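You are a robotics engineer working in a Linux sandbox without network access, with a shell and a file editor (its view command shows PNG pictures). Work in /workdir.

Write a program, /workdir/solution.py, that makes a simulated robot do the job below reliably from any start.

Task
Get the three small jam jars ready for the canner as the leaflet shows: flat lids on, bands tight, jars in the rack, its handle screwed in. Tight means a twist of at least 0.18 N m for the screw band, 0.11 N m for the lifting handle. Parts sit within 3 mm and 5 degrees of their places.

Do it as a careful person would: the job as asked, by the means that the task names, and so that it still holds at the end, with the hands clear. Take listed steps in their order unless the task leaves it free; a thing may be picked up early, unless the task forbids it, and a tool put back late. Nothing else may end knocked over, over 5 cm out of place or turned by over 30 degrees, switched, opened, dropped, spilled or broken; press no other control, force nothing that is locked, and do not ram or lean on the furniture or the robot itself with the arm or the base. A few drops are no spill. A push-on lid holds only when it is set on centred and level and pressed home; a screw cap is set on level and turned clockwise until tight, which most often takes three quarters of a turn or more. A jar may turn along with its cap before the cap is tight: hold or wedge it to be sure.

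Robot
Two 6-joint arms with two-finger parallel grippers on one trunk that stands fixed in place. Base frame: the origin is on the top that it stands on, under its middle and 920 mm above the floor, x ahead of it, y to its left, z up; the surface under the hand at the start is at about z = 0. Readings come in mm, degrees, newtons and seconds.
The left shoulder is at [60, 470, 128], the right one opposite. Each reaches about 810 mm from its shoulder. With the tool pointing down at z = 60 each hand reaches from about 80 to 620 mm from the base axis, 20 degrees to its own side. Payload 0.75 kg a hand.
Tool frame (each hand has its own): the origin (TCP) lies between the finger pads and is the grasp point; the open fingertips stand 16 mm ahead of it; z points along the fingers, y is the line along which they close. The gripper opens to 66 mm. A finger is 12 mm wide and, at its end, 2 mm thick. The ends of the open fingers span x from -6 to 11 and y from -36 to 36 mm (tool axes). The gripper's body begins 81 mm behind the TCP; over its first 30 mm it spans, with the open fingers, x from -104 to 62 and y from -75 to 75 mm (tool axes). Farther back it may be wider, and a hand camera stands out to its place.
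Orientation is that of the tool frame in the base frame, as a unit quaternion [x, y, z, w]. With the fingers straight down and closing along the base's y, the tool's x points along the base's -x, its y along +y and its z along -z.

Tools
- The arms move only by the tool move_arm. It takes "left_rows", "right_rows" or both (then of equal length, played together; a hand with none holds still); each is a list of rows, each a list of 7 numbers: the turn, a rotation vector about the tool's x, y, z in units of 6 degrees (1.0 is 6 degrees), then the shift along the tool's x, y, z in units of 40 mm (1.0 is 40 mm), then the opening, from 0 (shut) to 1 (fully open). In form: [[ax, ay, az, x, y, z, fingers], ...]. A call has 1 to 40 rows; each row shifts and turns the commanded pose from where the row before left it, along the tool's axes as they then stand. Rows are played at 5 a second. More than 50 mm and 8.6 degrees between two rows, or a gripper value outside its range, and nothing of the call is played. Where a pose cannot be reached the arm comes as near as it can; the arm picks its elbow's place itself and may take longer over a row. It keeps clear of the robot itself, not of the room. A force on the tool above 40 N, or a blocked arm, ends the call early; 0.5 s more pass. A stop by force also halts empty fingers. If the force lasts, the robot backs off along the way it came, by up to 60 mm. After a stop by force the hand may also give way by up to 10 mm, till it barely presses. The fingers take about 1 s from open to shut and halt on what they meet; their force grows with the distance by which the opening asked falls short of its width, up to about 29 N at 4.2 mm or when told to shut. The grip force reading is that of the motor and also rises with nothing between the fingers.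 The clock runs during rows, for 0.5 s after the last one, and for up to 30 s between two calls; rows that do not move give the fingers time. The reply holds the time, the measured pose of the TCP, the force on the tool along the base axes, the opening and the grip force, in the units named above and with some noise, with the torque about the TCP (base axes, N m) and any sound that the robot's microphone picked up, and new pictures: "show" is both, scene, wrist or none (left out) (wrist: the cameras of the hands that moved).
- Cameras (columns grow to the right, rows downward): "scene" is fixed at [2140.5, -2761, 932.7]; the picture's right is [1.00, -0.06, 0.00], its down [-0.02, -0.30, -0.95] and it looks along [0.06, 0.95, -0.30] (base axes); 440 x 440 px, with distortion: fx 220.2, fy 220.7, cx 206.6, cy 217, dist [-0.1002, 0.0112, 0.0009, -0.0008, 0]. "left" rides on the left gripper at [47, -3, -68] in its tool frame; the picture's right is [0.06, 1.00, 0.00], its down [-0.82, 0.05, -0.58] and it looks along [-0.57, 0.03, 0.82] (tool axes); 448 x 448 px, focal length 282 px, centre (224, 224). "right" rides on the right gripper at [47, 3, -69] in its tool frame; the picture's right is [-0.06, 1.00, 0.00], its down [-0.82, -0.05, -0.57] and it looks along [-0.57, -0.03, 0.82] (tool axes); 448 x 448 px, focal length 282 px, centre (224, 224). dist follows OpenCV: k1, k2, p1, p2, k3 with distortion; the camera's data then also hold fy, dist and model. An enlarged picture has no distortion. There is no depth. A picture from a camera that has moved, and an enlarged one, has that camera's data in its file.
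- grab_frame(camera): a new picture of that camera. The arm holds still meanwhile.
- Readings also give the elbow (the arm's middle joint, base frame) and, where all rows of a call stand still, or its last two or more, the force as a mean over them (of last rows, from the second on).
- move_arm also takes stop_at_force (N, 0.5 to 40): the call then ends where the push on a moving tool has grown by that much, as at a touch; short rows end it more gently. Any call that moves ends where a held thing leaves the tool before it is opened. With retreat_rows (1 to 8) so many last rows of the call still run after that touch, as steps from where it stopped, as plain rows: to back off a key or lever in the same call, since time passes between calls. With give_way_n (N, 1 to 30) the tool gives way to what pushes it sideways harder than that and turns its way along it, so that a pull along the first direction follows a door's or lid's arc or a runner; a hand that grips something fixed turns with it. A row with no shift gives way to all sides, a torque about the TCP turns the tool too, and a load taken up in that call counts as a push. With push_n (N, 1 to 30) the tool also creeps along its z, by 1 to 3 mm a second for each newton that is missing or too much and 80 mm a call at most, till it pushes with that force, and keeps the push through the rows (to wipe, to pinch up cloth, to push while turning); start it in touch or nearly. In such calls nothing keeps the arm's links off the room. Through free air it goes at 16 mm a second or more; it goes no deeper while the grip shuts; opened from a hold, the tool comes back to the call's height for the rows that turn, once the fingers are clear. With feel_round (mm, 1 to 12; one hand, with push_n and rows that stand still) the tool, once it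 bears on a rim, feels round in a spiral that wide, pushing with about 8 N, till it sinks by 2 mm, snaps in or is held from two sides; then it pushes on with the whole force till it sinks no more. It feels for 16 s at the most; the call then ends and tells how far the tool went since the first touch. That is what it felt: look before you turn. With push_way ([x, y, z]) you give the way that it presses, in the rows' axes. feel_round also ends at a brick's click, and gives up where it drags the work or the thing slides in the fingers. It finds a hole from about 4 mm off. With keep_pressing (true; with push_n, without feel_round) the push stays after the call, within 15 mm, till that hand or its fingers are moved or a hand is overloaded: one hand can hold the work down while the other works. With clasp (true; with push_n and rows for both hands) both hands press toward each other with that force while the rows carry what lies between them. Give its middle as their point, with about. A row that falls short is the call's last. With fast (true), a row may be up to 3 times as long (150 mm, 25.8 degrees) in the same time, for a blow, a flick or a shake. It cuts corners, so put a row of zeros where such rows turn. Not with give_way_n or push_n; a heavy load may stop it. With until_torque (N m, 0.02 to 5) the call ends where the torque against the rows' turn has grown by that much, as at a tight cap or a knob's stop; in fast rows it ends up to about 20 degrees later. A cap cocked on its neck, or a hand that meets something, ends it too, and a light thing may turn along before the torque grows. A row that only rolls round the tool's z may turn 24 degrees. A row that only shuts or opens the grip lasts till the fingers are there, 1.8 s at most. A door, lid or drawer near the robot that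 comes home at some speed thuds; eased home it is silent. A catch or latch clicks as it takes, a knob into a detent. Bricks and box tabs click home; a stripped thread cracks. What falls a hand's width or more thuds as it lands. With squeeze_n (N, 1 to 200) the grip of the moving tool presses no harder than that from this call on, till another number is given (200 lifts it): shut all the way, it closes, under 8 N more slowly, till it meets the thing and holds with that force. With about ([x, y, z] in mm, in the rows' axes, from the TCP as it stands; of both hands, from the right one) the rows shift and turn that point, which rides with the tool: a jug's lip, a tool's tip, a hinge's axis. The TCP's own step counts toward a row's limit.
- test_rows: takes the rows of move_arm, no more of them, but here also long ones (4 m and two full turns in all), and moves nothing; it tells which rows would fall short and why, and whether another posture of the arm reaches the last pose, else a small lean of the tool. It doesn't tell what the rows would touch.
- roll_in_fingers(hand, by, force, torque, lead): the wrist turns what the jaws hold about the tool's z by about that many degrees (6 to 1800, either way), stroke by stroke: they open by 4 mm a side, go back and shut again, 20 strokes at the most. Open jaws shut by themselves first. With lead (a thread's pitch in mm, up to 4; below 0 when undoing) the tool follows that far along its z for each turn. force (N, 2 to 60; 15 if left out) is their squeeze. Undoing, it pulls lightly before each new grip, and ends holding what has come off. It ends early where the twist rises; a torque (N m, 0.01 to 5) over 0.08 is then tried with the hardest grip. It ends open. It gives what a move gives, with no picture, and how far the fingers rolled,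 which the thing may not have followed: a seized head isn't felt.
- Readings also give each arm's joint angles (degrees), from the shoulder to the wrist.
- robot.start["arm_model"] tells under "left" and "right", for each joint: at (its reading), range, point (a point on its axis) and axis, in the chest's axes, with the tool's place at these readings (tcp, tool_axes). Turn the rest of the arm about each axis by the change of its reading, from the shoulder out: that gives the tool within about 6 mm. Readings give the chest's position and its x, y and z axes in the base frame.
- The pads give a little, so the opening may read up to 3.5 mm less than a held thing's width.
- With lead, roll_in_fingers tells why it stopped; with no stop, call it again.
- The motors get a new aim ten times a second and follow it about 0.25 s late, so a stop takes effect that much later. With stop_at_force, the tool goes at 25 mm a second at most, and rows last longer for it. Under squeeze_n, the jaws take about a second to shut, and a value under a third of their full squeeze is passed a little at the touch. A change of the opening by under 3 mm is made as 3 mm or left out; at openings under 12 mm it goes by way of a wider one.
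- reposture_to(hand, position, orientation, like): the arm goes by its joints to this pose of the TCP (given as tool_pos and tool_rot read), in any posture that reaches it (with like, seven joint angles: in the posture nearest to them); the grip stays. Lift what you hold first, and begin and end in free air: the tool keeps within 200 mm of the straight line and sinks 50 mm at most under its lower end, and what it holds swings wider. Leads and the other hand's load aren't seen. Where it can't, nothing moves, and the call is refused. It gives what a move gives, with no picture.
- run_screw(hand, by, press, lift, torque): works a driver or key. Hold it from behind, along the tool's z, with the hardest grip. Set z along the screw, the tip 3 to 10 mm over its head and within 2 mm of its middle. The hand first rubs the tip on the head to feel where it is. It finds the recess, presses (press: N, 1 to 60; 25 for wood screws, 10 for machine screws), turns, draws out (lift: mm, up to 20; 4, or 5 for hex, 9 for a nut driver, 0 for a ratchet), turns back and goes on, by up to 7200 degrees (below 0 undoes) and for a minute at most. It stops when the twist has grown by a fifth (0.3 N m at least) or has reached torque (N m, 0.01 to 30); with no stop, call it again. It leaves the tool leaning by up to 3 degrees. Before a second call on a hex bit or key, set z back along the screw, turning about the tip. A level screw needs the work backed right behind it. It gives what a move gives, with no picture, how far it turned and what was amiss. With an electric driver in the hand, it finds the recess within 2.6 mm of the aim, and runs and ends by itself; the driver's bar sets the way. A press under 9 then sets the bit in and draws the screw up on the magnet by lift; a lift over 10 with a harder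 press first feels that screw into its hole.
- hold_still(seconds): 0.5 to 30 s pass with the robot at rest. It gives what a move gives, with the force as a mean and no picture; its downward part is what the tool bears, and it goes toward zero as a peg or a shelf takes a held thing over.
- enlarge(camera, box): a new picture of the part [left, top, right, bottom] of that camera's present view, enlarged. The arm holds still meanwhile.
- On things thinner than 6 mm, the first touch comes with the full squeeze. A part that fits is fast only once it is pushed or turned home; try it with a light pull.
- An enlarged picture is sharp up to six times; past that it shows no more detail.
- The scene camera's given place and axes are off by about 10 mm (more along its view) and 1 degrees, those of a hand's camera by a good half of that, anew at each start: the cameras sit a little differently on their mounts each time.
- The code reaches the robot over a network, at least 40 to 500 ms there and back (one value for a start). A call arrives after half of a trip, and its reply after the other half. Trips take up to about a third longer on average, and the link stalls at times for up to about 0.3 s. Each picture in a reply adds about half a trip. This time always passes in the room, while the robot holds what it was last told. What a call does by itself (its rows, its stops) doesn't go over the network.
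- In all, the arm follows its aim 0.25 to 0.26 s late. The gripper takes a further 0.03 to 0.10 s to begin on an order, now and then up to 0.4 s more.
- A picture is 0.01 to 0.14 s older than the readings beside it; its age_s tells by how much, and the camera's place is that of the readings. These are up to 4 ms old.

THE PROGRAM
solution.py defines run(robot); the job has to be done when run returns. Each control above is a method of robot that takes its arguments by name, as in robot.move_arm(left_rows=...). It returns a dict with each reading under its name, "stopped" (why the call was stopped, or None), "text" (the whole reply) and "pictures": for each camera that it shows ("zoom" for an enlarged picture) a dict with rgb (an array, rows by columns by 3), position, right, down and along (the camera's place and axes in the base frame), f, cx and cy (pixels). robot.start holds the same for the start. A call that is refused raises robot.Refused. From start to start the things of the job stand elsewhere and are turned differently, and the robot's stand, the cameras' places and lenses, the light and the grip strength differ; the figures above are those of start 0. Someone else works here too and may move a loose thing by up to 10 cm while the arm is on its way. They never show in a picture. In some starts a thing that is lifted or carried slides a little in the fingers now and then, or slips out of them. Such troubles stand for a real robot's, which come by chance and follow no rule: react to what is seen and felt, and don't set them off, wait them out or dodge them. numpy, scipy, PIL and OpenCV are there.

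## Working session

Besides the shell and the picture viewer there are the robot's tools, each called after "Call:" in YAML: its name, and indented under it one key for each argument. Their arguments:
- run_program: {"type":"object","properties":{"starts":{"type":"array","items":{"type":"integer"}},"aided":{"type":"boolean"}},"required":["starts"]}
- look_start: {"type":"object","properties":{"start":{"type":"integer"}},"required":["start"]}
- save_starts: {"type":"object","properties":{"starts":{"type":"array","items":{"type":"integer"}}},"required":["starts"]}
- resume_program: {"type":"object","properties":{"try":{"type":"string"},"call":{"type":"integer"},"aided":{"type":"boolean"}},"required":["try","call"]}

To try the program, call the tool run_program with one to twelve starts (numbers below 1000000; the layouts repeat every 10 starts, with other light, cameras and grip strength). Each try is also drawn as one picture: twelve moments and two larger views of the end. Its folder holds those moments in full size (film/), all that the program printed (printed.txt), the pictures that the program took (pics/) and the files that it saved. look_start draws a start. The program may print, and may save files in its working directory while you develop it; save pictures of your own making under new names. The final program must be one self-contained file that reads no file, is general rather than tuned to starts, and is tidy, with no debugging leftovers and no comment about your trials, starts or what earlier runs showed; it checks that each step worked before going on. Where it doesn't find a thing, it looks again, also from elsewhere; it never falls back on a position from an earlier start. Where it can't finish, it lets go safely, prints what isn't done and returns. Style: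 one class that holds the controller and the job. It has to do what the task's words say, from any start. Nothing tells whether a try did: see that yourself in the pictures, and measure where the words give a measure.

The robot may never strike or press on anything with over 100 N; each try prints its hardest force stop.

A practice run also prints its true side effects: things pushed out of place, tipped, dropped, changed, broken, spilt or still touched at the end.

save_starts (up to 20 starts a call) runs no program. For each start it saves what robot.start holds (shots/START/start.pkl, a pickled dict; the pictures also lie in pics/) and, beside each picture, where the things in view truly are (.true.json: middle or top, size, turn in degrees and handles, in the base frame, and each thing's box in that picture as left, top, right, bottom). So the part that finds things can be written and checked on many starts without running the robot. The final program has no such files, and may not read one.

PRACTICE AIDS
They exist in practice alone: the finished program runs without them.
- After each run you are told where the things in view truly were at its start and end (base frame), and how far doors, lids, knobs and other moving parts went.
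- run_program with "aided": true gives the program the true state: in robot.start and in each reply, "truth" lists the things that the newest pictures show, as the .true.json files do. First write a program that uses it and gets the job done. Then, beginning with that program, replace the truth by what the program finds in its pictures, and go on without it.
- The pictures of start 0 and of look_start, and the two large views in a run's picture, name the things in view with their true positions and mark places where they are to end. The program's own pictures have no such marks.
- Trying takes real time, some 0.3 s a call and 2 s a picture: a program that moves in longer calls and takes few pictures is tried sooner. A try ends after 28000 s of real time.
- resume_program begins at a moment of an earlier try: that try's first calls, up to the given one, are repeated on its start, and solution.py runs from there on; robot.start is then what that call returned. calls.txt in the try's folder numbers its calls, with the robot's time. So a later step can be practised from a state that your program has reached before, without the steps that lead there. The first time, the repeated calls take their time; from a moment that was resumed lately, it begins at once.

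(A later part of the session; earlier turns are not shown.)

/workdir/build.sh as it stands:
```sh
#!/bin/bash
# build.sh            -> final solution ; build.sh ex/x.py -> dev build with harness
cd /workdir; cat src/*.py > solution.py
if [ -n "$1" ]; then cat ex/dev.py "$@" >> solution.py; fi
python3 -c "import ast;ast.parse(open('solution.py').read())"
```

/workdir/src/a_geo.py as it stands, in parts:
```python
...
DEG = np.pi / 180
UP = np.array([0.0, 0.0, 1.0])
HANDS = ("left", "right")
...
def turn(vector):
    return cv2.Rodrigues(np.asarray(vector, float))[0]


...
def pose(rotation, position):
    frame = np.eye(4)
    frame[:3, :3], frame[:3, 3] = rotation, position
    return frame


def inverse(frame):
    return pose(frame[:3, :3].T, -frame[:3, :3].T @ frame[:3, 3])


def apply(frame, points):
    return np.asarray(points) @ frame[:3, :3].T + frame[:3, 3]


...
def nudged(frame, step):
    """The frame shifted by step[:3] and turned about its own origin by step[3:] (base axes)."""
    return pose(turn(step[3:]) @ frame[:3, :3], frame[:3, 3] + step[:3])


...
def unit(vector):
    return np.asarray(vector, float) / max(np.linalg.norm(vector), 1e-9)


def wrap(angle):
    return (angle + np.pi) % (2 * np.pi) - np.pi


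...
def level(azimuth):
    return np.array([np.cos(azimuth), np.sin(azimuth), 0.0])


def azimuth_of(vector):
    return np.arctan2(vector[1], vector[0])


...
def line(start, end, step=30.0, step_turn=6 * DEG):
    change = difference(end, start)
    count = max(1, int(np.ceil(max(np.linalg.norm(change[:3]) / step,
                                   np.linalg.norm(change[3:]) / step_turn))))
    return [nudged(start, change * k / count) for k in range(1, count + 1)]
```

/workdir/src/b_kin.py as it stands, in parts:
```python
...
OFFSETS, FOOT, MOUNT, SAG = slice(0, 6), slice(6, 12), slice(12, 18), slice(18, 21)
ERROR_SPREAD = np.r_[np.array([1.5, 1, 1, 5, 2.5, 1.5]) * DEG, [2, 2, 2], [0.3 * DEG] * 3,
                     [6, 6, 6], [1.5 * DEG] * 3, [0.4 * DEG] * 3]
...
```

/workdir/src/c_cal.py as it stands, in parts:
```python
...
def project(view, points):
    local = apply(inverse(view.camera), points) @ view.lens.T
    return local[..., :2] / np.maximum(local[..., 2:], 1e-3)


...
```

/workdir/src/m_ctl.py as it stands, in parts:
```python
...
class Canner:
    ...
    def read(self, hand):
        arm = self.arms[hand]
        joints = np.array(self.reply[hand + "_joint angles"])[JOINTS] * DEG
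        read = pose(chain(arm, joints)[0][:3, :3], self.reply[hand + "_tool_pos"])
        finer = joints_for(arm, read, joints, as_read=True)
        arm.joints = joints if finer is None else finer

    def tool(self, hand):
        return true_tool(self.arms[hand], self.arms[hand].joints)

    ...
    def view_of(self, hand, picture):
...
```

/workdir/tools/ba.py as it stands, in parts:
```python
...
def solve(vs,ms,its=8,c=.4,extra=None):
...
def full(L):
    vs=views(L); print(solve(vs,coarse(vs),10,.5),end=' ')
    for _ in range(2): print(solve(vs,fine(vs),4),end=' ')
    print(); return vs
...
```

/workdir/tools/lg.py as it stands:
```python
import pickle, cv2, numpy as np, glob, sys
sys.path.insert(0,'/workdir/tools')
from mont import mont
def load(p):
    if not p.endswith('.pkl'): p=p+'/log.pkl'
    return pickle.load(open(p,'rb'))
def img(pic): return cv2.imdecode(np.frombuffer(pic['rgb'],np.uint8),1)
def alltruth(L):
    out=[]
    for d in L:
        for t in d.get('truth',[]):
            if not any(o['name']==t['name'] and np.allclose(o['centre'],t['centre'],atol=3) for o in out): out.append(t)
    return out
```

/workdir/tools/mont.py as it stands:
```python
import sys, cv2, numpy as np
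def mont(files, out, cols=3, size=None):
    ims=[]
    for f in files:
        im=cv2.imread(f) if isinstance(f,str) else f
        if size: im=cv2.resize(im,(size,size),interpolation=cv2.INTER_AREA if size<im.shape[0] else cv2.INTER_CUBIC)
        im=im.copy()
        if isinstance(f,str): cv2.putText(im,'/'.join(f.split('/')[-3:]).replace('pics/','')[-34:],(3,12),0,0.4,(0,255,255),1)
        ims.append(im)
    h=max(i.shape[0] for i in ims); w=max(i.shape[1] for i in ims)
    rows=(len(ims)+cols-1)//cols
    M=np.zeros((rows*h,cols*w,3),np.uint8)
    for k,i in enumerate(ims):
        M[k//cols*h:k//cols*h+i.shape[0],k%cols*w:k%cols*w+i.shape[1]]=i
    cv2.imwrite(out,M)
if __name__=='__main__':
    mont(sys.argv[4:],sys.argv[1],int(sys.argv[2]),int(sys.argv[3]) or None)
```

```bash
cd /workdir; python3 - <<'E'
import sys; sys.path.insert(0,'tools')
from lg import *
L=load('runs/008_start1')
ims=[]
for d in L:
    if 'zoom' in d['pics']:
        im=img(d['pics']['zoom']); cv2.putText(im,str(d['n']),(3,14),0,.5,(0,255,255)); ims.append(im)
mont(ims,'v/a.png',4)
E
```

```text
(no output)
```

View /workdir/v/a.png

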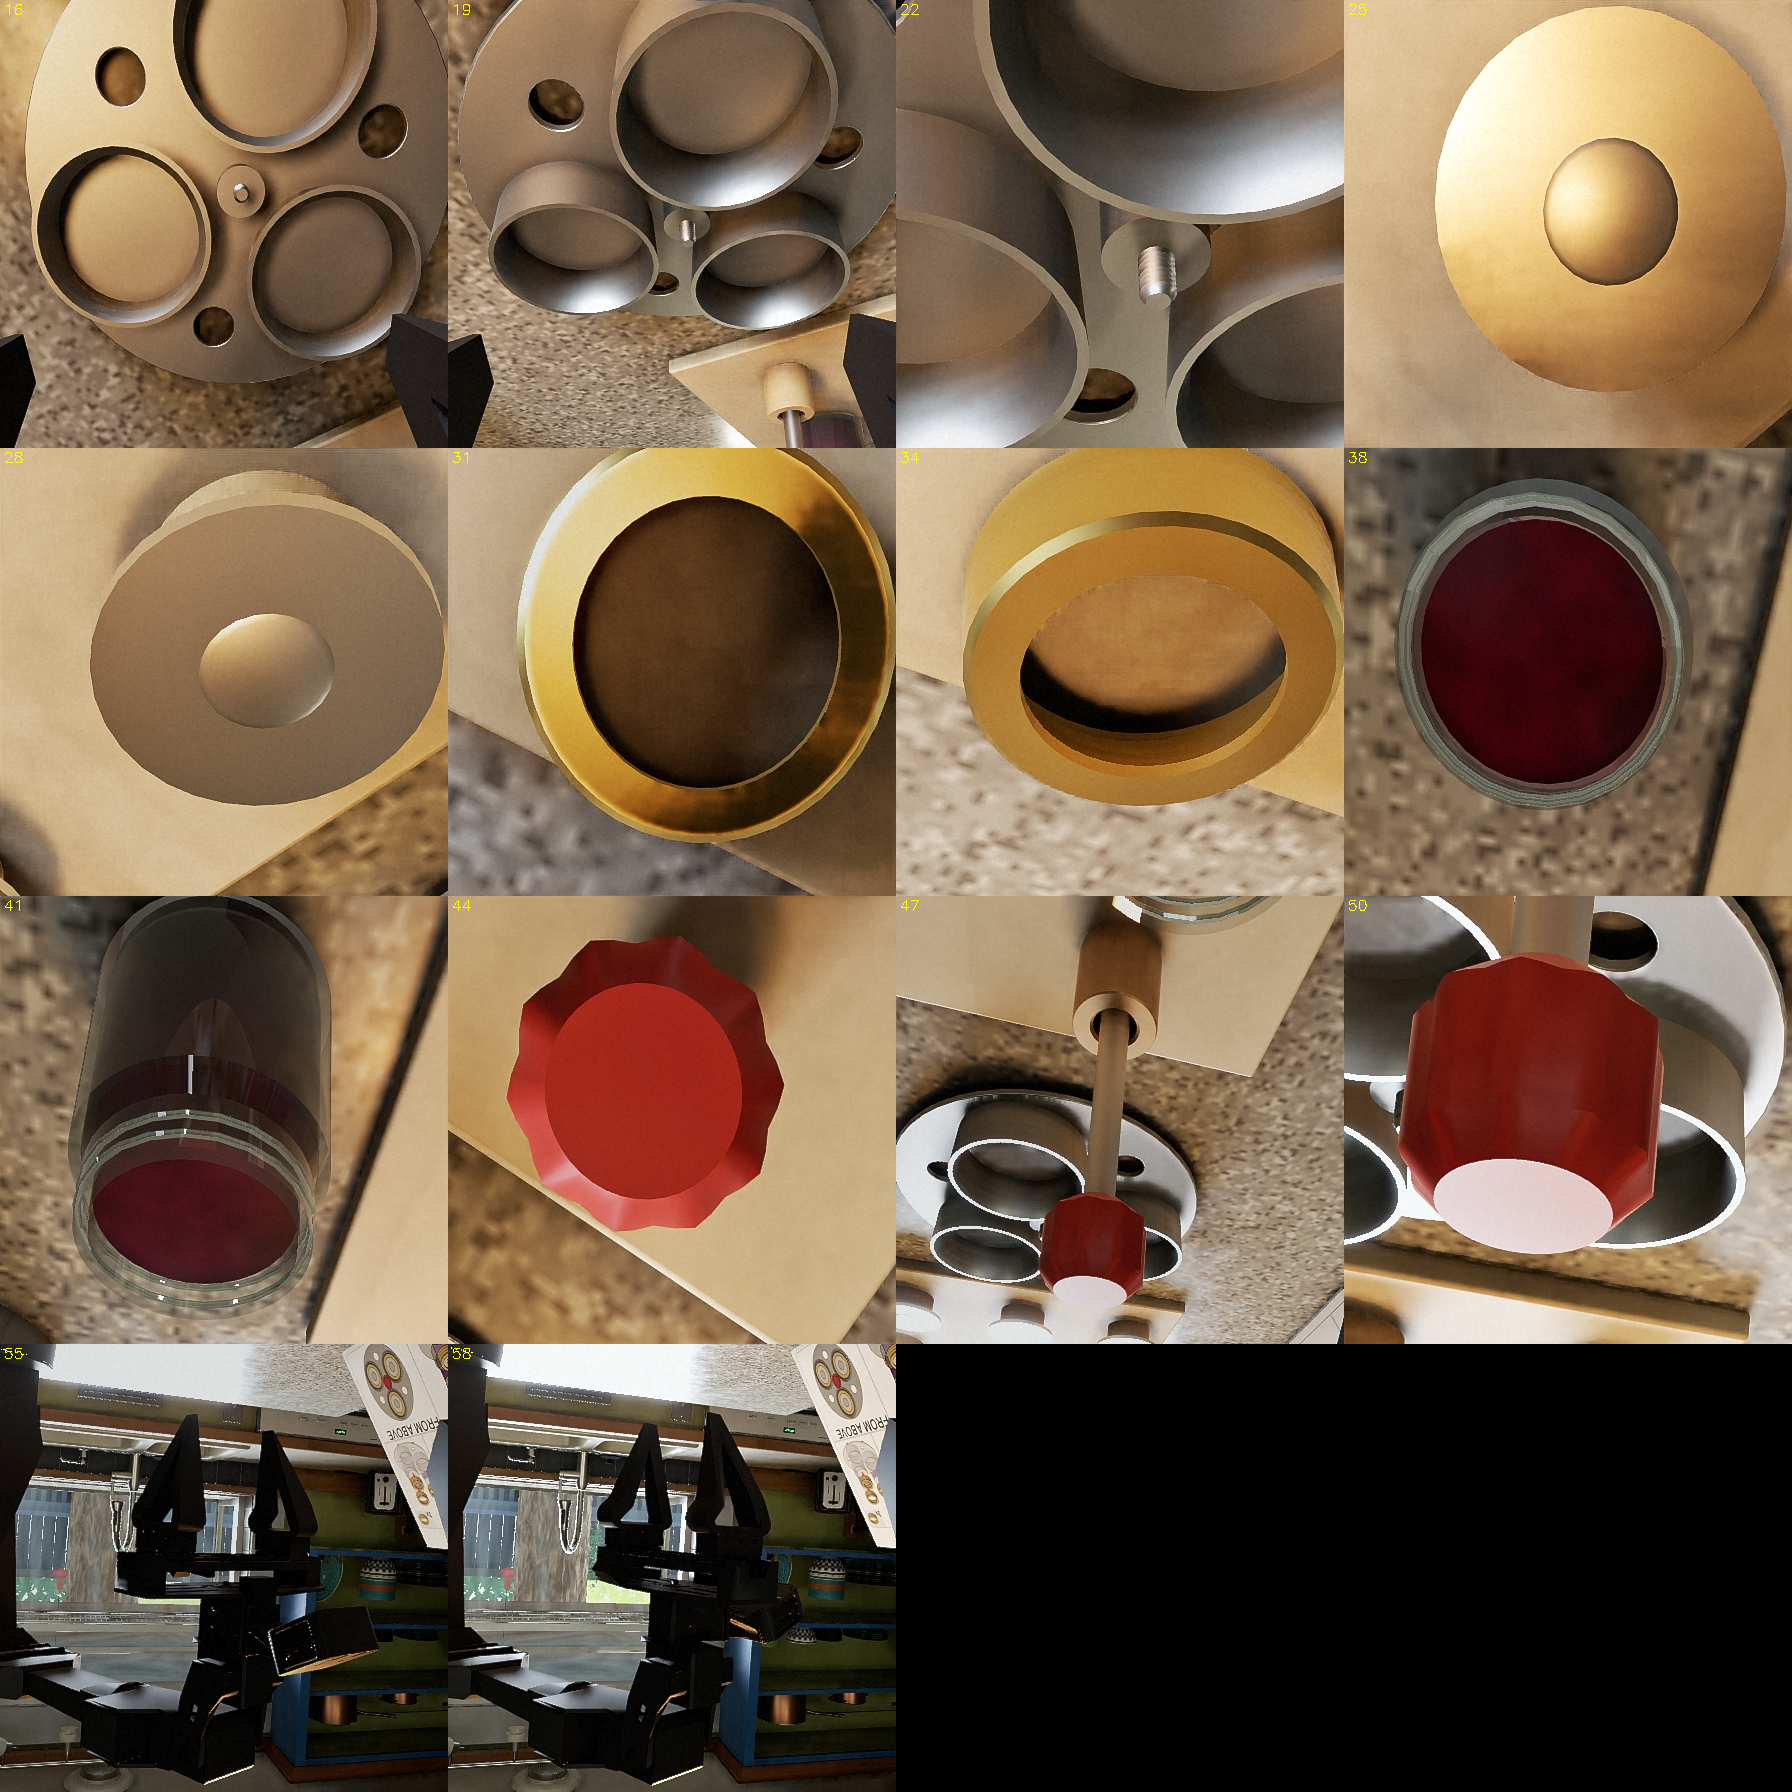

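```bash
cd /workdir
cat > tools/off.py <<'E'
import sys; sys.path.insert(0,'/workdir/tools')
from lg import *
import glob
for f in sorted(glob.glob('/workdir/src/*.py')): exec(compile(open(f).read(),f,'exec'),globals())
np.set_printoptions(precision=2,suppress=True,linewidth=170)
def pic(p):
    q=dict(p); q['rgb']=img(p)[...,::-1]; return q
class Off:
    def __init__(s,path):
        s.L=L=load(path); st=dict(L[0]); st['pictures']={k:pic(p) for k,p in L[0]['pics'].items()}
        s.c=Canner(SimpleNamespace(start=st,Refused=Exception))
        e=[d['errors'] for d in L if 'errors' in d]
        if e:
            for h in HANDS: s.c.arms[h].errors=e[-1][h]
    def at(s,n):
        d=[x for x in s.L[:n+1] if 'left_tool_pos' in x][-1]; s.c.reply=d
        for h in HANDS: s.c.read(h)
    def view(s,n,h=None):
        d=s.L[n]; s.at(n)
        if 'zoom' in d['pics']: v=s.c.view_of(d['args']['camera'],pic(d['pics']['zoom']))
        else:
            h=h or list(d['pics'])[0]; v=s.c.view_of(h,pic(d['pics'][h]))
        v.n=n; return v
    def views(s,a=0,b=10**6):
        return [s.view(d['n'],h) for d in s.L if a<=d['n']<b for h in d['pics']]
def circ(c,axis,r,n=90):
    axis=unit(axis); u=unit(np.cross(axis,[.3,1,.1])); w=np.cross(axis,u); t=np.arange(n)*2*np.pi/n
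    return np.asarray(c)+r*(np.cos(t)[:,None]*u+np.sin(t)[:,None]*w)
def dots(im,v,P,col=(0,255,0),s=1):
    for p in project(v,P).reshape(-1,2):
        if np.abs(p).max()<5000: cv2.circle(im,(int(round((p[0]+.5)*s-.5)),int(round((p[1]+.5)*s-.5))),0 if s==1 else 1,col,-1)
def bgr(v,s=1): 
    im=np.ascontiguousarray(v.rgb[...,::-1]); return im if s==1 else cv2.resize(im,None,fx=s,fy=s,interpolation=cv2.INTER_CUBIC)
E
cat > tools/dims.py <<'E'
from off import *
from scipy.ndimage import map_coordinates, maximum_filter
from scipy.optimize import minimize
O=Off('runs/008_start1')
def grad(v):
    f=cv2.GaussianBlur(np.log(v.rgb.astype(np.float32)+20),(0,0),.9); return cv2.Sobel(f,-1,1,0)/8,cv2.Sobel(f,-1,0,1)/8
def score(v,xy,r,z):
    P=circ([*xy,z],UP,r,80); p=project(v,P); t=np.roll(p,-1,0)-np.roll(p,1,0); n=t[:,::-1]*[1,-1]/np.linalg.norm(t,axis=1)[:,None]
    m=p.astype(np.float32)[None]; gx=cv2.remap(v.g[0],m,None,1)[0]; gy=cv2.remap(v.g[1],m,None,1)[0]
    a=np.linalg.norm(gx*n[:,:1]+gy*n[:,1:],axis=1); b=np.linalg.norm(gx*n[:,1:]-gy*n[:,:1],axis=1)
    return np.mean(np.minimum(np.sqrt(np.maximum(a-2*b,0)),.3))
def go(name,ns,xy,r0,z0,rs,zs,k=8):
    vs=[O.view(n) for n in ns]
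    for v in vs: v.g=grad(v)
    best=None; rng=np.random.default_rng(0)
    for _ in range(25):
        r=minimize(lambda x:-sum(score(v,x[:2],x[2],x[3]) for v in vs),np.r_[xy,r0,z0]+rng.normal(size=4),method='Nelder-Mead',options=dict(initial_simplex=None,maxfev=250,xatol=.02,fatol=1e-4))
        if best is None or r.fun<best.fun: best=r
    xy=best.x[:2]; print(name,'axis',best.x,round(best.fun,3))
    S=np.array([[[score(v,xy,r,z) for r in rs] for z in zs] for v in vs]); S=np.prod(S,0)**(1/len(vs))
    pk=np.argwhere((S==maximum_filter(S,(7,5))));pk=pk[np.argsort(-S[pk[:,0],pk[:,1]])][:k]
    print('   ',' '.join('r%.1f z%.1f (%.2f)'%(rs[j],zs[i],S[i,j]) for i,j in pk))
A=np.arange
go('lid',[25,28],[256,-235],9,27,A(5,28,.2),A(20,32,.3),4)
go('band',[31,34],[348,-311],20,25,A(17,31,.2),A(8,28,.3),6)
go('jar',[38,41],[88,168],21,72,A(17,31,.2),A(55,80,.3),10)
go('knob',[44,50],[271,90],11,139,A(8,18,.2),A(105,145,.3),4)
go('boss',[16,19,22],[260,-73],9,22,A(1,12,.2),A(5,40,.3),5)
go('plate',[16,19],[260,-73],85,6,A(80,90,.3),A(0,12,.3),3)
for k in range(3):
    c=np.array([260,-73])+46*level((-99+120*k)*DEG)[:2]
    go('cup',[16,19],c,32,33,A(25,37,.2),A(2,36,.3),5)
E
cd tools; ln -sfn ../runs runs; python3 dims.py
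```

```text
lid axis [ 250.49 -232.88    9.39   29.31] -0.364
    r24.6 z27.8 (0.25) r9.4 z28.1 (0.25) r25.6 z23.0 (0.08) r25.0 z22.1 (0.08)
band axis [ 342.35 -308.88   19.9    24.51] -0.53
    r26.8 z24.5 (0.24) r19.8 z24.5 (0.24) r28.4 z23.6 (0.23) r20.0 z22.1 (0.23) r27.8 z25.7 (0.16) r27.0 z21.8 (0.14)
jar axis [ 82.76 170.29  21.45  68.08] -0.567
    r21.4 z68.2 (0.28) r22.8 z67.0 (0.24) r22.6 z72.4 (0.23) r22.8 z69.7 (0.22) r21.4 z76.3 (0.22) r24.2 z71.5 (0.21) r24.2 z73.6 (0.21) r23.2 z65.2 (0.21) r24.2 z66.4 (0.19) r20.8 z75.4 (0.19)
knob axis [265.42  94.44  10.58 140.16] -0.289
    r10.8 z140.1 (0.10) r13.0 z141.3 (0.10) r13.4 z138.6 (0.08) r13.8 z142.2 (0.08)
boss axis [255.44 -71.07   8.92  23.78] -0.696
    r9.0 z23.9 (0.23) r1.8 z32.9 (0.17) r3.2 z24.2 (0.14) r2.6 z23.6 (0.13) r3.0 z29.3 (0.12)
plate axis [254.99 -70.92  84.45   7.73] -0.245
    r84.5 z7.8 (0.12) r85.4 z4.2 (0.10) r86.0 z1.8 (0.08)
cup axis [ 248.77 -120.35   31.64   34.83] -0.093
    r31.8 z34.7 (0.04) r35.8 z6.5 (0.04) r32.0 z32.3 (0.04) r32.4 z17.9 (0.04) r32.2 z21.8 (0.04)
cup axis [293.25 -48.64  31.47  38.92] -0.157
    r28.2 z35.9 (0.07) r28.8 z35.9 (0.07) r29.6 z33.8 (0.06) r29.8 z35.9 (0.06) r35.0 z3.5 (0.06)
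cup axis [236.49 -34.86  32.41  36.45] -0.406
    r30.8 z35.9 (0.19) r32.4 z35.9 (0.18) r29.4 z33.5 (0.14) r25.0 z22.7 (0.14) r25.0 z20.6 (0.14)
```

```bash
cd /workdir/tools; python3 - <<'E'
src=open('dims.py').read().split("A=np.arange")[0]
exec(src); A=np.arange
vs=[O.view(n) for n in (16,19)]
for v in vs: v.g=grad(v)
c0=np.array([255.4,-71.05])
S=np.array([[sum(score(v,c0+r*level(a*DEG)[:2],31,33) for v in vs) for r in A(40,52,1.)] for a in A(0,360,2.)])
for k in range(3):
    i,j=np.unravel_index(S.argmax(),S.shape); print(2*i,40+j,S.max().round(2)); S[np.abs(wrap((A(0,360,2.)-2*i)*DEG))<40*DEG]=0
    go('cup',[16,19],c0+(40+j)*level(2*i*DEG)[:2],31,33,A(25,37,.2),A(2,36,.3),5)
    go('hole',[16,19],c0+62*level((2*i+60)*DEG)[:2],9,8,A(6,12,.2),A(2,10,.3),2)
go('holder',[47],[265.4,94.4],12,40,A(4,15,.2),A(39.5,41,.3),3)
v=O.view(47); im=bgr(v,2)
for r,z in((5,60),(5,100),(16,110),(16,135),(10.8,140),(12,40),(12,10),(8,40)): dots(im,v,circ([265.4,94.4,z],UP,r,40),s=2)
v=O.view(50); im2=bgr(v,2)
for r,z in((5,100),(16,110),(16,135),(10.8,140)): dots(im2,v,circ([265.4,94.4,z],UP,r,40),s=2)
v=O.view(41); im3=bgr(v,2)
for r,z in((28,0),(28,56),(21.4,68.2),(21.4,76),(24,76)): dots(im3,v,circ([82.8,170.3,z],UP,r,60),s=2)
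mont([im[:,200:760],im2[:,50:750],im3[:,100:750]],'../v/a.png',3)
E
```

```text
114 45 0.44
cup axis [237.29 -26.99  32.87  31.17] -0.55
    r32.8 z31.4 (0.27) r31.2 z30.8 (0.20) r28.2 z8.9 (0.19) r34.4 z28.7 (0.18) r25.0 z15.5 (0.18)
hole axis [198.28 -61.37   9.2    6.94] -0.5
    r9.2 z6.8 (0.24) r6.6 z9.2 (0.13)
346 46 0.39
cup axis [302.68 -78.84  32.11  29.77] -0.578
    r32.0 z29.9 (0.29) r33.8 z29.3 (0.25) r29.2 z7.4 (0.20) r29.6 z4.7 (0.20) r33.0 z9.2 (0.18)
hole axis [291.09 -26.03   8.85   7.88] -0.497
    r8.8 z7.7 (0.24) r8.0 z6.5 (0.20)
232 51 0.3
cup axis [ 223.95 -110.23   31.3    32.48] -0.398
    r31.2 z32.3 (0.18) r33.4 z32.6 (0.16) r32.4 z31.1 (0.14) r31.8 z11.6 (0.12) r36.0 z28.1 (0.12)
hole axis [ 275.53 -125.78    9.23    7.58] -0.596
    r9.2 z7.7 (0.30) r6.6 z4.1 (0.19)
holder axis [265.4   94.2   14.06  41.94] -0.223
    r7.4 z40.7 (0.21) r14.2 z40.7 (0.16) r6.0 z39.5 (0.14)
```

View /workdir/v/a.png

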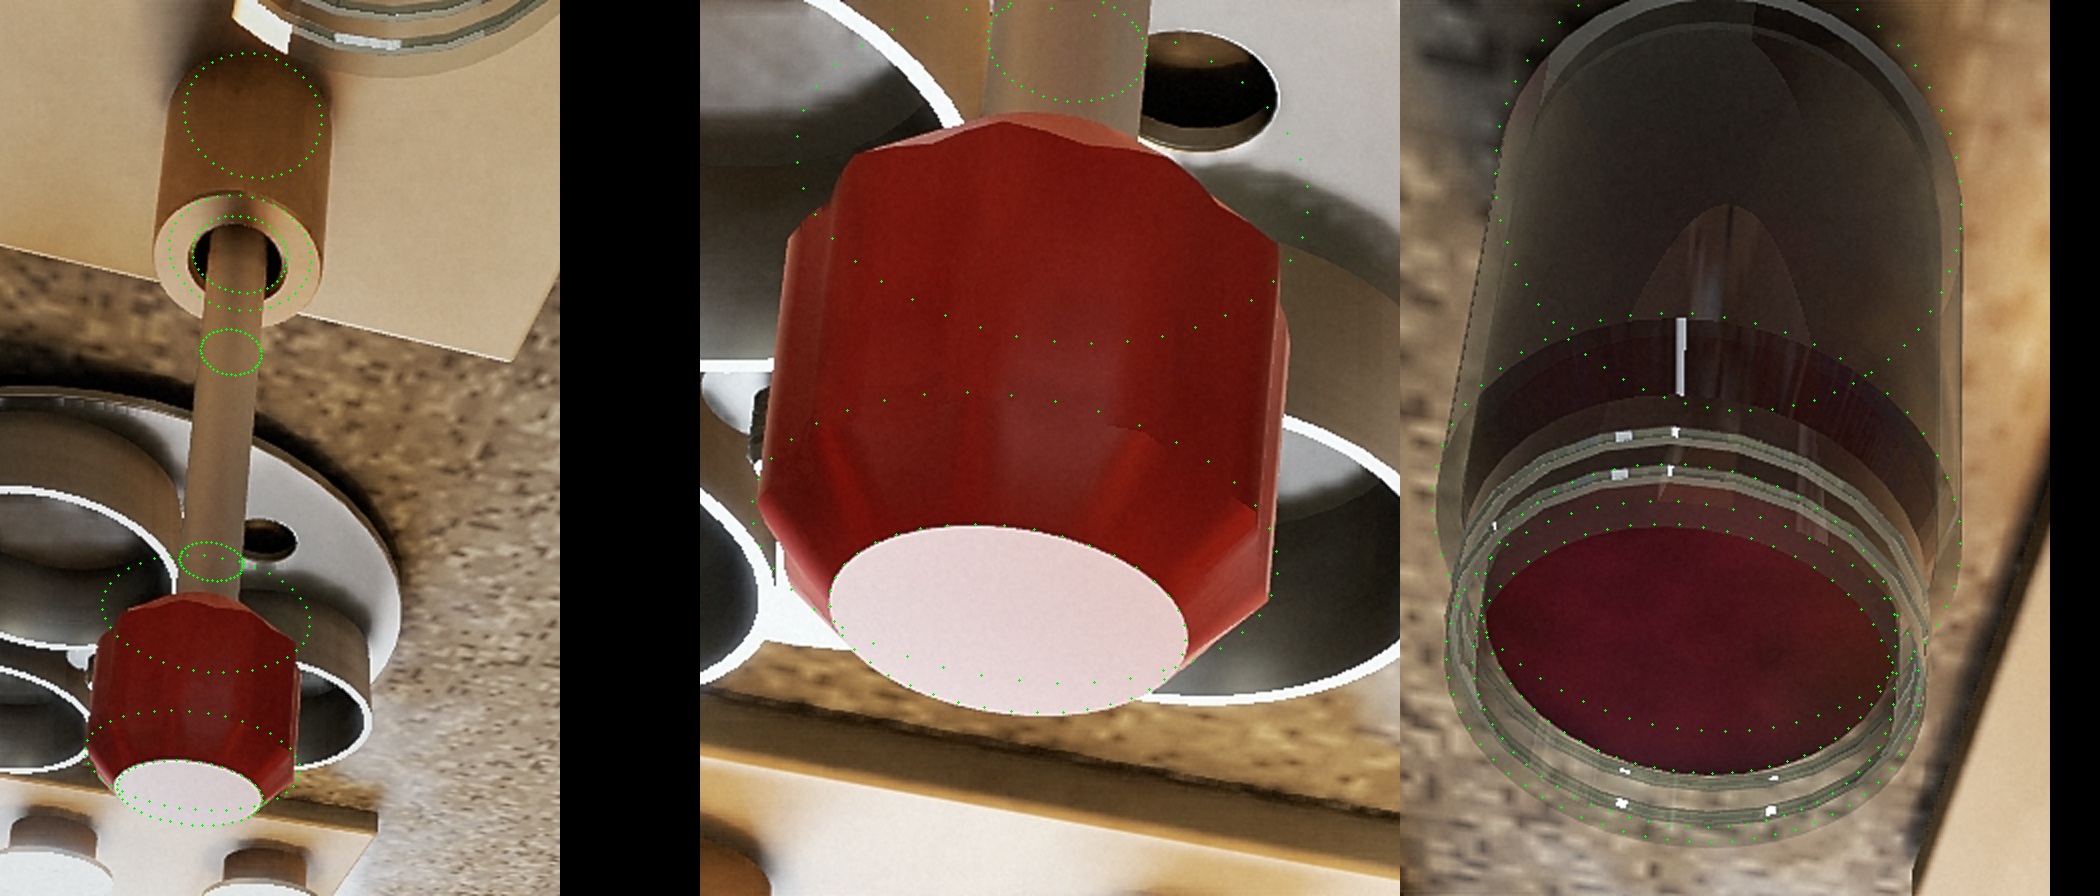

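```bash
cd /workdir
cd tools; python3 - <<'E'
from off import *
O=Off('runs/008_start1'); ims=[]
def box(im,v,T,x,y,z,col):
    P=np.array([[a,b,c] for a in x for b in y for c in z]); p=(project(v,apply(T,P))*2).astype(int)
    for i in range(8):
        for k in (1,2,4):
            if i&k==0: cv2.line(im,tuple(map(int,p[i])),tuple(map(int,p[i|k])),col,1)
for n in (55,58):
    v=O.view(n); T=O.c.tool('right'); im=bgr(v,2); im=(255*(im/255.)**.45).astype(np.uint8)
    for s in(1,-1):
        box(im,v,T,(-6,11),(33*s,36*s),(16,14),(0,255,0)); box(im,v,T,(-18,18),(33*s,60*s),(-50,-81),(0,255,0))
    box(im,v,T,(-30,30),(-65,65),(-81,-111),(0,0,255)); box(im,v,T,(-104,-40),(-25,25),(-100,-150),(255,0,0))
    print(apply(inverse(T),v.camera[:3,3]))
    ims.append(im[:,100:800])
mont(ims,'../v/a.png',2)
E
```

```text
[-305.54  257.17  -56.06]
[250.96 307.91 -56.5 ]
```

View /workdir/v/a.png

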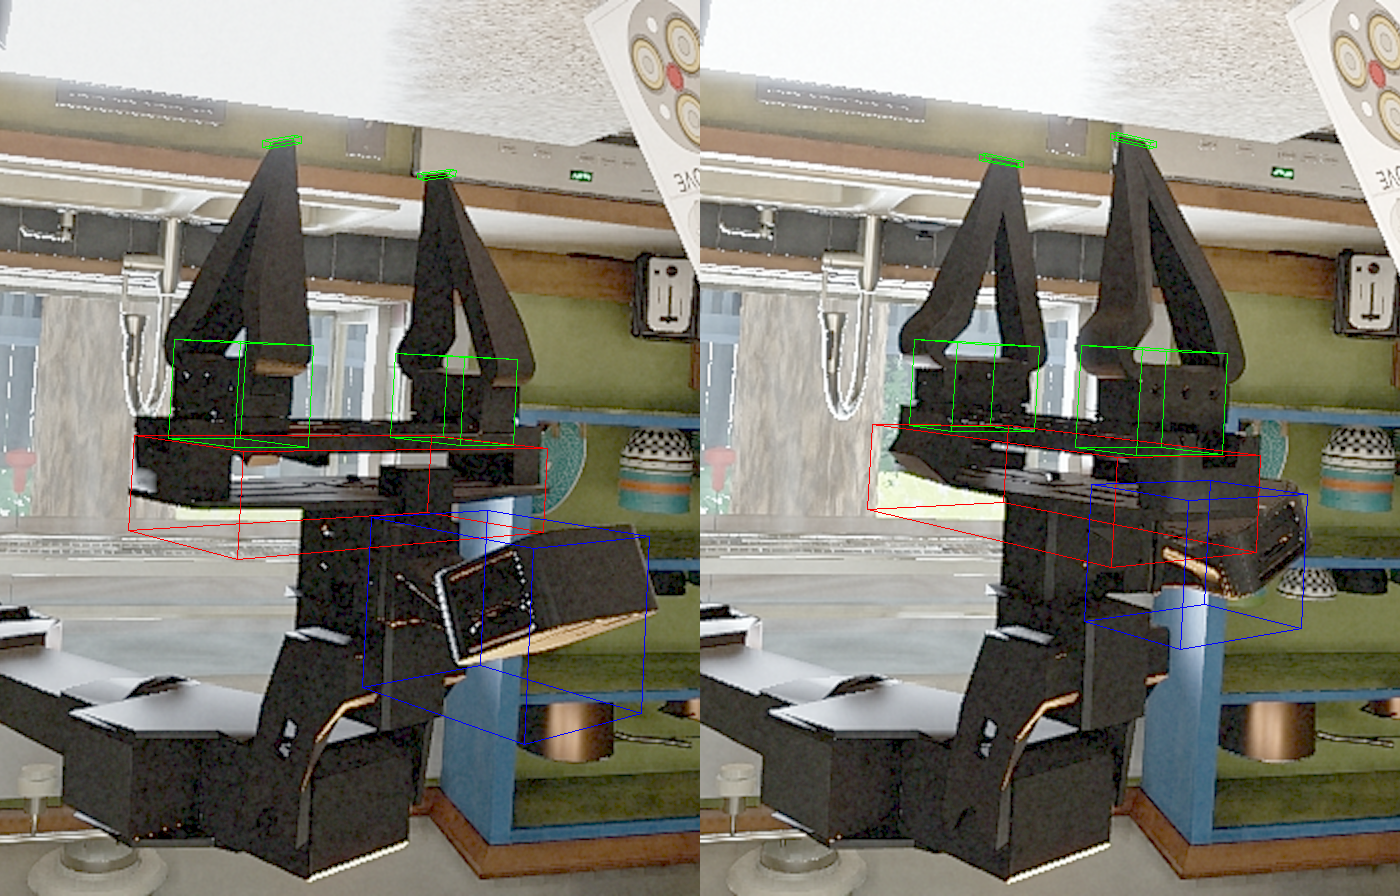

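```bash
cd /workdir
sed -i 's/\* DEG, \[2, 2, 2\], \[0.3/* DEG, [4, 4, 1.5], [0.3/' src/b_kin.py
cat > src/d_fit.py <<'E'
# ---------------------------------------------------------------- fitting parts to pictures

# A part's frame has its origin in the middle of its foot and z along its axis.
CUP_SPOTS = [48 * level(k * 120 * DEG) for k in range(3)]
RACK_FLOOR, CUP_RIM, BOSS_TOP, STUD_TOP = 8.0, 31.0, 24.0, 33.0
JAR_HEIGHT, JAM_LEVEL, BOARD_TOP, POST_TOP = 76.0, 68.0, 10.0, 24.0
# Edges as (x, y, z, radius, weight, side): a circle that is seen all round (side 0), only on
# the camera's side (1) or only on the far side (-1). Walls as (radius, low, high, weight).
SHAPES = {
    "jar": SimpleNamespace(
        edges=[(0, 0, JAM_LEVEL, 21.4, 1.5, 0), (0, 0, 0.8, 27.6, 0.7, 1), (0, 0, 73.5, 24.2, 0.4, -1)],
        walls=[(28, 4, 54, 1)]),
    "lid": SimpleNamespace(edges=[(0, 0, 3.6, 24.5, 1, 0), (0, 0, 3.7, 9.4, 1, 0)], walls=[]),
    "band": SimpleNamespace(
        edges=[(0, 0, 15, 19.9, 1.5, 0), (0, 0, 15, 26.9, 0.6, 0), (0, 0, 13.8, 28.4, 0.8, 0),
               (0, 0, 0, 28.4, 0.6, 1)], walls=[(28.4, 2, 12, 1)]),
    "handle": SimpleNamespace(edges=[(0, 0, 129, 10.8, 1.5, 0)], walls=[(5, 35, 95, 1.5), (15.5, 106, 122, 0.4)]),
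    "rack": SimpleNamespace(
        edges=[(0, 0, 7.6, 84.7, 0.7, 0), (0, 0, BOSS_TOP, 9, 1, 0)]
        + [(*spot[:2], CUP_RIM, radius, 1, 0) for spot in CUP_SPOTS for radius in (31.2, 33)]
        + [(*(-58 / 48 * spot[:2]), 7.6, 9.1, 1, 0) for spot in CUP_SPOTS], walls=[]),
}


def outline(shape, frame, eye):
    """Points on a part's visible edges, with the edges' directions and weights."""
    eye = apply(inverse(frame), eye)
    points, tangents, weights = [], [], []
    for x, y, z, radius, weight, side in shape.edges:
        angles = np.linspace(0, 2 * np.pi, int(np.clip(2.4 * radius, 30, 90)), endpoint=False)
        outward = np.c_[np.cos(angles), np.sin(angles), 0 * angles]
        rim = [x, y, z] + radius * outward
        seen = side * np.sum((eye - rim) * outward, 1) >= 0
        seen &= side > 0 or eye[2] > z + 15
        points.append(rim[seen])
        tangents.append(np.cross(UP, outward[seen]))
        weights.append(np.full(seen.sum(), weight))
    for radius, low, high, weight in shape.walls:
        if np.hypot(*eye[:2]) < 1.3 * radius:
            continue
        heights = np.arange(low, high, 2.5)[:, None]
        for side in (-1, 1):
            angle = azimuth_of(eye) + side * np.arccos(radius / np.hypot(*eye[:2]))
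            points.append(radius * level(angle) + heights * UP)
            tangents.append(np.tile(UP, (len(heights), 1)))
            weights.append(np.full(len(heights), weight))
    return apply(frame, np.vstack(points)), np.vstack(tangents) @ frame[:3, :3].T, np.concatenate(weights)


def open_view(view):
    """Mask of the pixels that the hand's own fingers leave free."""
    free = np.ones(view.rgb.shape[:2], np.uint8)
    for side in (-1, 1):
        corners = [[x, side * (view.opening / 2 + y), z]
                   for z, width, thickness in ((17, 7, 4), (-40, 19, 31))
                   for x in (-width, width) for y in (-1, thickness)]
        pixels = np.clip(project(view, apply(view.tool, corners)), -2e4, 2e4)
        cv2.fillConvexPoly(free, cv2.convexHull(pixels.astype(np.int32)), 0)
    return free


def edge_profiles(view, shape, frame, reach):
    """For each outline point, how strong an edge lies at each distance across it (in steps of
    about a pixel), and how far a nudge of the part moves the point that way."""
    if not hasattr(view, "free"):
        view.free = open_view(view)
        view.tones = np.log(view.rgb.astype(np.float32) + 25)
    points, tangents, weights = outline(shape, frame, view.camera[:3, 3])
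    pixels = project(view, points)
    along = project(view, points + 0.01 * tangents) - pixels
    along /= np.linalg.norm(along, axis=1)[:, None] + 1e-12
    across = along[:, ::-1] * [1, -1]
    shown = cv2.remap(view.free, pixels[None].astype(np.float32), None, cv2.INTER_NEAREST)[0] > 0
    shown &= (points - view.camera[:3, 3]) @ view.camera[:3, 2] > 20
    if shown.sum() < 12:
        return None
    points, pixels, along, across = points[shown], pixels[shown], along[shown], across[shown]
    slope = np.stack([np.sum((project(view, points + 0.01 * axis) - pixels) * across, 1) / 0.01
                      for axis in np.eye(3)], 1)
    per_mm = np.median(np.linalg.norm(slope, axis=1))
    step = max(0.5, reach * per_mm / 30)
    tones = cv2.GaussianBlur(view.tones, (0, 0), max(0.6, 0.7 * step))
    spots = pixels[:, None] + step * np.arange(-31, 32)[:, None] * across[:, None]
    strip = sum(cv2.remap(tones, (spots + k * max(1, 0.5 * per_mm) * along[:, None]).astype(np.float32),
                          None, cv2.INTER_LINEAR, borderMode=cv2.BORDER_REPLICATE) for k in range(-2, 3)) / 5
    change = np.linalg.norm(strip[:, 2:] - strip[:, :-2], axis=2) / min(step, 1)
    ridge = change - 0.8 * cv2.blur(change, (9, 1))
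    strength = np.maximum(ridge, 0) / (np.maximum(ridge, 0) + 0.06)
    return SimpleNamespace(strength=strength, points=points, slope=slope / step, weights=weights[shown],
                           share=weights[shown].sum() / weights.sum())


def fit_part(views, shape, guess, shift_spread, turn_spread, pivot=0.0, axes=np.eye(3)):
    """Fits a part's edges to the views. The spreads say how far it may be from the guess, along
    and about the given axes, at the height pivot. Returns its frame and a score of 0 to 1."""
    spread = np.zeros((6, 6))
    spread[:3, :3], spread[3:, 3:] = axes * shift_spread, axes * turn_spread
    middle = pose(np.eye(3), pivot * UP)
    state, score, frame = np.zeros(6), 0.0, guess
    reach = 2.2 * max(shift_spread) + 25 * max(turn_spread) + 2
    draws = np.random.default_rng(0).normal(size=(2500, 6))
    for stage, reach in enumerate([reach, max(reach / 3, 2.5), 2.0, 1.5]):
        profiles = [p for p in (edge_profiles(view, shape, frame, reach) for view in views) if p]
        if not profiles:
            return guess, 0.0
        strength, points, slope, weights = (np.concatenate([getattr(p, name) for p in profiles])
                                            for name in ("strength", "points", "slope", "weights"))
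        slope = np.c_[slope, np.cross(points - apply(frame, pivot * UP), slope)] @ spread
        search = EdgeSearch(strength, slope, weights, state)
        starts = np.zeros((1, 6))
        if stage < 2:
            scatter = np.linalg.inv(np.eye(6) + slope.T @ slope / len(slope) / 8 ** 2)
            starts = search.best_of(np.vstack([starts, draws @ np.linalg.cholesky(scatter).T]), 5)
        score, step = max((search.climb(start) for start in starts), key=lambda result: result[0])
        state = state + step
        frame = nudged(guess @ middle, spread @ state) @ inverse(middle)
    return frame, score * min(1, 2 * max(p.share for p in profiles))


class EdgeSearch:
    def __init__(self, strength, slope, weights, state):
        self.strength, self.slope, self.state = strength, slope, state
        self.weights = weights / weights.sum()

    def value(self, steps, blur):
        table = cv2.GaussianBlur(self.strength, (0, 1), blur, sigmaY=1e-3)
        table[:, [0, -1]] = table.mean()
        spots = np.clip(np.rint(steps @ self.slope.T + 30), 0, 60).astype(int)
        return (table[np.arange(len(table)), spots] @ self.weights
                - 0.003 * np.sum((steps + self.state) ** 2, 1))

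    def best_of(self, steps, count):
        return steps[np.argsort(-self.value(steps, 1.5))[:count]]

    def climb(self, step):
        offsets = np.arange(-30, 31)
        for width in (3, 2.5, 2, 2, 1.5, 1.5, 1.2, 1.2, 1.2, 1.2):
            miss = offsets - (self.slope @ step)[:, None]
            near = self.strength ** 2 * np.exp(-0.5 * (miss / width) ** 2)
            total = near.sum(1) + 0.05 * width
            trust = 150 * self.weights * near.sum(1) / total / width ** 2
            pull = 150 * self.weights * np.sum(near * miss, 1) / total / width ** 2
            step = step + np.linalg.solve(self.slope.T * trust @ self.slope + np.eye(6),
                                          1.3 * self.slope.T @ pull - step - self.state)
        return self.value(step[None], 0.6)[0], step


E
cat >> tools/off.py <<'E'
def show_fit(v,kind,F,s=1,txt=''):
    im=bgr(v,s); dots(im,v,outline(SHAPES[kind] if isinstance(kind,str) else kind,F,v.camera[:3,3])[0],s=s); cv2.putText(im,txt,(3,14),0,.5,(0,255,255)); return im
def tilt(F): return F[:2,2]/DEG
E
cd tools; python3 - <<'E'
from off import *
import time
O=Off('runs/008_start1'); rng=np.random.default_rng(1); ims=[]
for kind,ns,p,yaw,piv in (('rack',[16,19],[255.4,-71,0],-9,30),('lid',[25,28],[250.5,-232.9,24],0,3),('band',[31,34],[342.3,-308.9,10],0,15),('jar',[38,41],[82.8,170.3,0],0,68),('handle',[44,47],[265.4,94.4,10],0,129)):
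    for sel in ([ns[0]],[ns[1]],[ns[0]-1],ns):
        vs=[O.view(n) for n in sel]; out=[]; t=time.time()
        for k in range(6):
            M=pose(np.eye(3),piv*UP); G=nudged(pose(turn([0,0,yaw*DEG]),p)@M,rng.normal(size=6)*[3,3,2,.04,.04,.04])@inverse(M)
            F,s=fit_part(vs,SHAPES[kind],G,[4,4,3],[.08,.08,.08 if kind=='rack' else 0],piv); out.append(np.r_[apply(F,piv*UP)-p-piv*UP,tilt(F),s])
        out=np.array(out); print(kind,sel,'med',np.median(out,0),'maxdev',np.abs(out-np.median(out,0)).max(0),'%.2fs'%((time.time()-t)/6))
E
```

```text
rack [16] med [-1.51  0.18  1.1  -2.24  0.02  0.53] maxdev [0.02 0.07 0.01 0.06 0.12 0.01] 0.14s
rack [19] med [-2.04 -2.08  1.16 -0.82  0.19  0.44] maxdev [0.91 0.76 1.07 0.87 0.12 0.01] 0.11s
rack [15] med [-0.67  0.98  0.34 -0.24  1.2   0.57] maxdev [0.03 0.02 0.04 0.06 0.04 0.  ] 0.10s
rack [16, 19] med [ 0.03 -0.9   0.31  0.68 -1.48  0.39] maxdev [0.17 0.06 0.03 0.16 0.15 0.01] 0.21s
lid [25] med [ 0.03  0.07  0.94  0.16 -0.26  0.77] maxdev [0.   0.   0.02 0.05 0.21 0.01] 0.03s
lid [28] med [-0.08 -0.38  0.77 -0.02  0.05  0.81] maxdev [0.   0.01 0.01 0.01 0.   0.01] 0.03s
lid [24] med [0.02 0.06 1.07 0.89 0.47 0.8 ] maxdev [0.01 0.01 0.12 0.43 0.37 0.  ] 0.03s
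lid [25, 28] med [ 0.09  0.01  0.3  -0.14 -0.31  0.61] maxdev [0.   0.   0.   0.01 0.01 0.02] 0.06s
band [31] med [ 0.22  0.33 -0.26  0.37  0.9   0.7 ] maxdev [0.12 0.06 1.46 1.54 2.11 0.12] 0.04s
band [34] med [-0.   -0.11 -0.27  0.12  0.12  0.59] maxdev [0.03 0.02 0.04 0.03 0.02 0.  ] 0.04s
band [30] med [ 0.25  0.1  -1.71  0.67 -1.37  0.72] maxdev [0.03 0.05 0.08 0.49 0.71 0.01] 0.04s
band [31, 34] med [ 0.3   0.17 -0.68 -0.05 -0.09  0.56] maxdev [0.   0.01 0.   0.01 0.02 0.01] 0.08s
jar [38] med [-0.16 -0.17 -0.72  0.53  3.98  0.79] maxdev [0.05 0.25 1.51 1.86 8.76 0.13] 0.03s
jar [41] med [ 0.27 -0.5  -0.22 -0.16  0.66  0.64] maxdev [0.03 0.06 0.05 0.03 0.07 0.01] 0.03s
jar [37] med [-0.19 -0.31 -0.62 -0.39  2.36  0.83] maxdev [0.25 0.1  0.75 6.58 3.04 0.12] 0.03s
jar [38, 41] med [-0.05 -0.26  0.03 -0.55  0.69  0.6 ] maxdev [0.02 0.02 0.01 0.06 0.09 0.02] 0.05s
handle [44] med [-0.41 -2.32  2.89  1.69 -1.9   0.27] maxdev [9.59 5.67 6.26 6.14 5.08 0.14] 0.02s
handle [47] med [-0.26 -0.12  0.9  -0.06  0.88  0.71] maxdev [0.27 3.49 5.29 0.26 3.1  0.2 ] 0.02s
handle [43] med [ 0.26 -2.22  1.86 -0.05  1.76  0.41] maxdev [ 8.65  5.23 15.61 10.35  9.1   0.32] 0.02s
handle [44, 47] med [-0.61 -0.24 -0.69  0.03 -1.93  0.35] maxdev [8.03 9.47 9.15 0.91 4.25 0.13] 0.04s
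```

```bash
cd /workdir/tools; python3 - <<'E'
src=open('dims.py').read().split("A=np.arange")[0]
exec(src); A=np.arange
vs=[O.view(n) for n in (16,19,22,15,18)]
for v in vs: v.g=grad(v)
c0=np.array([255.4,-71.05])
def f(x,show=False):
    s=0
    for k in range(3):
        a=(x[0]+120*k)*DEG; c=c0+x[1]*level(a)[:2]
        s+=sum(score(v,c,x[3],x[2])+score(v,c,x[4],x[2]) for v in vs)
    return -s
best=min((minimize(f,np.array([-9,48,z,31.2,33])+np.random.normal(size=5)*.4,method='Nelder-Mead',options=dict(maxfev=250,initial_simplex=None)) for z in (29,30,31,32,33,31,30)),key=lambda r:r.fun); print(best.x,best.fun)
x=best.x; ims=[]
for v in vs[:2]:
    im=bgr(v,2)
    for k in range(3):
        c=[*(c0+x[1]*level((x[0]+120*k)*DEG)[:2]),x[2]]
        for r in x[3:5]: dots(im,v,circ(c,UP,r,50),s=2)
        dots(im,v,circ([*c[:2],8],UP,29,50),(0,0,255),s=2)
        dots(im,v,circ([*(c0-58*level((x[0]+120*k)*DEG)[:2]),7.6],UP,9.1,20),s=2)
    dots(im,v,circ([*c0,7.6],UP,84.7),s=2); dots(im,v,circ([*c0,24],UP,9,20),s=2)
    ims.append(im[:780])
mont(ims,'../v/a.png',2)
E
```

```text
[-9.45 48.03 29.86 32.03 32.03] -6.8586490150627615
```

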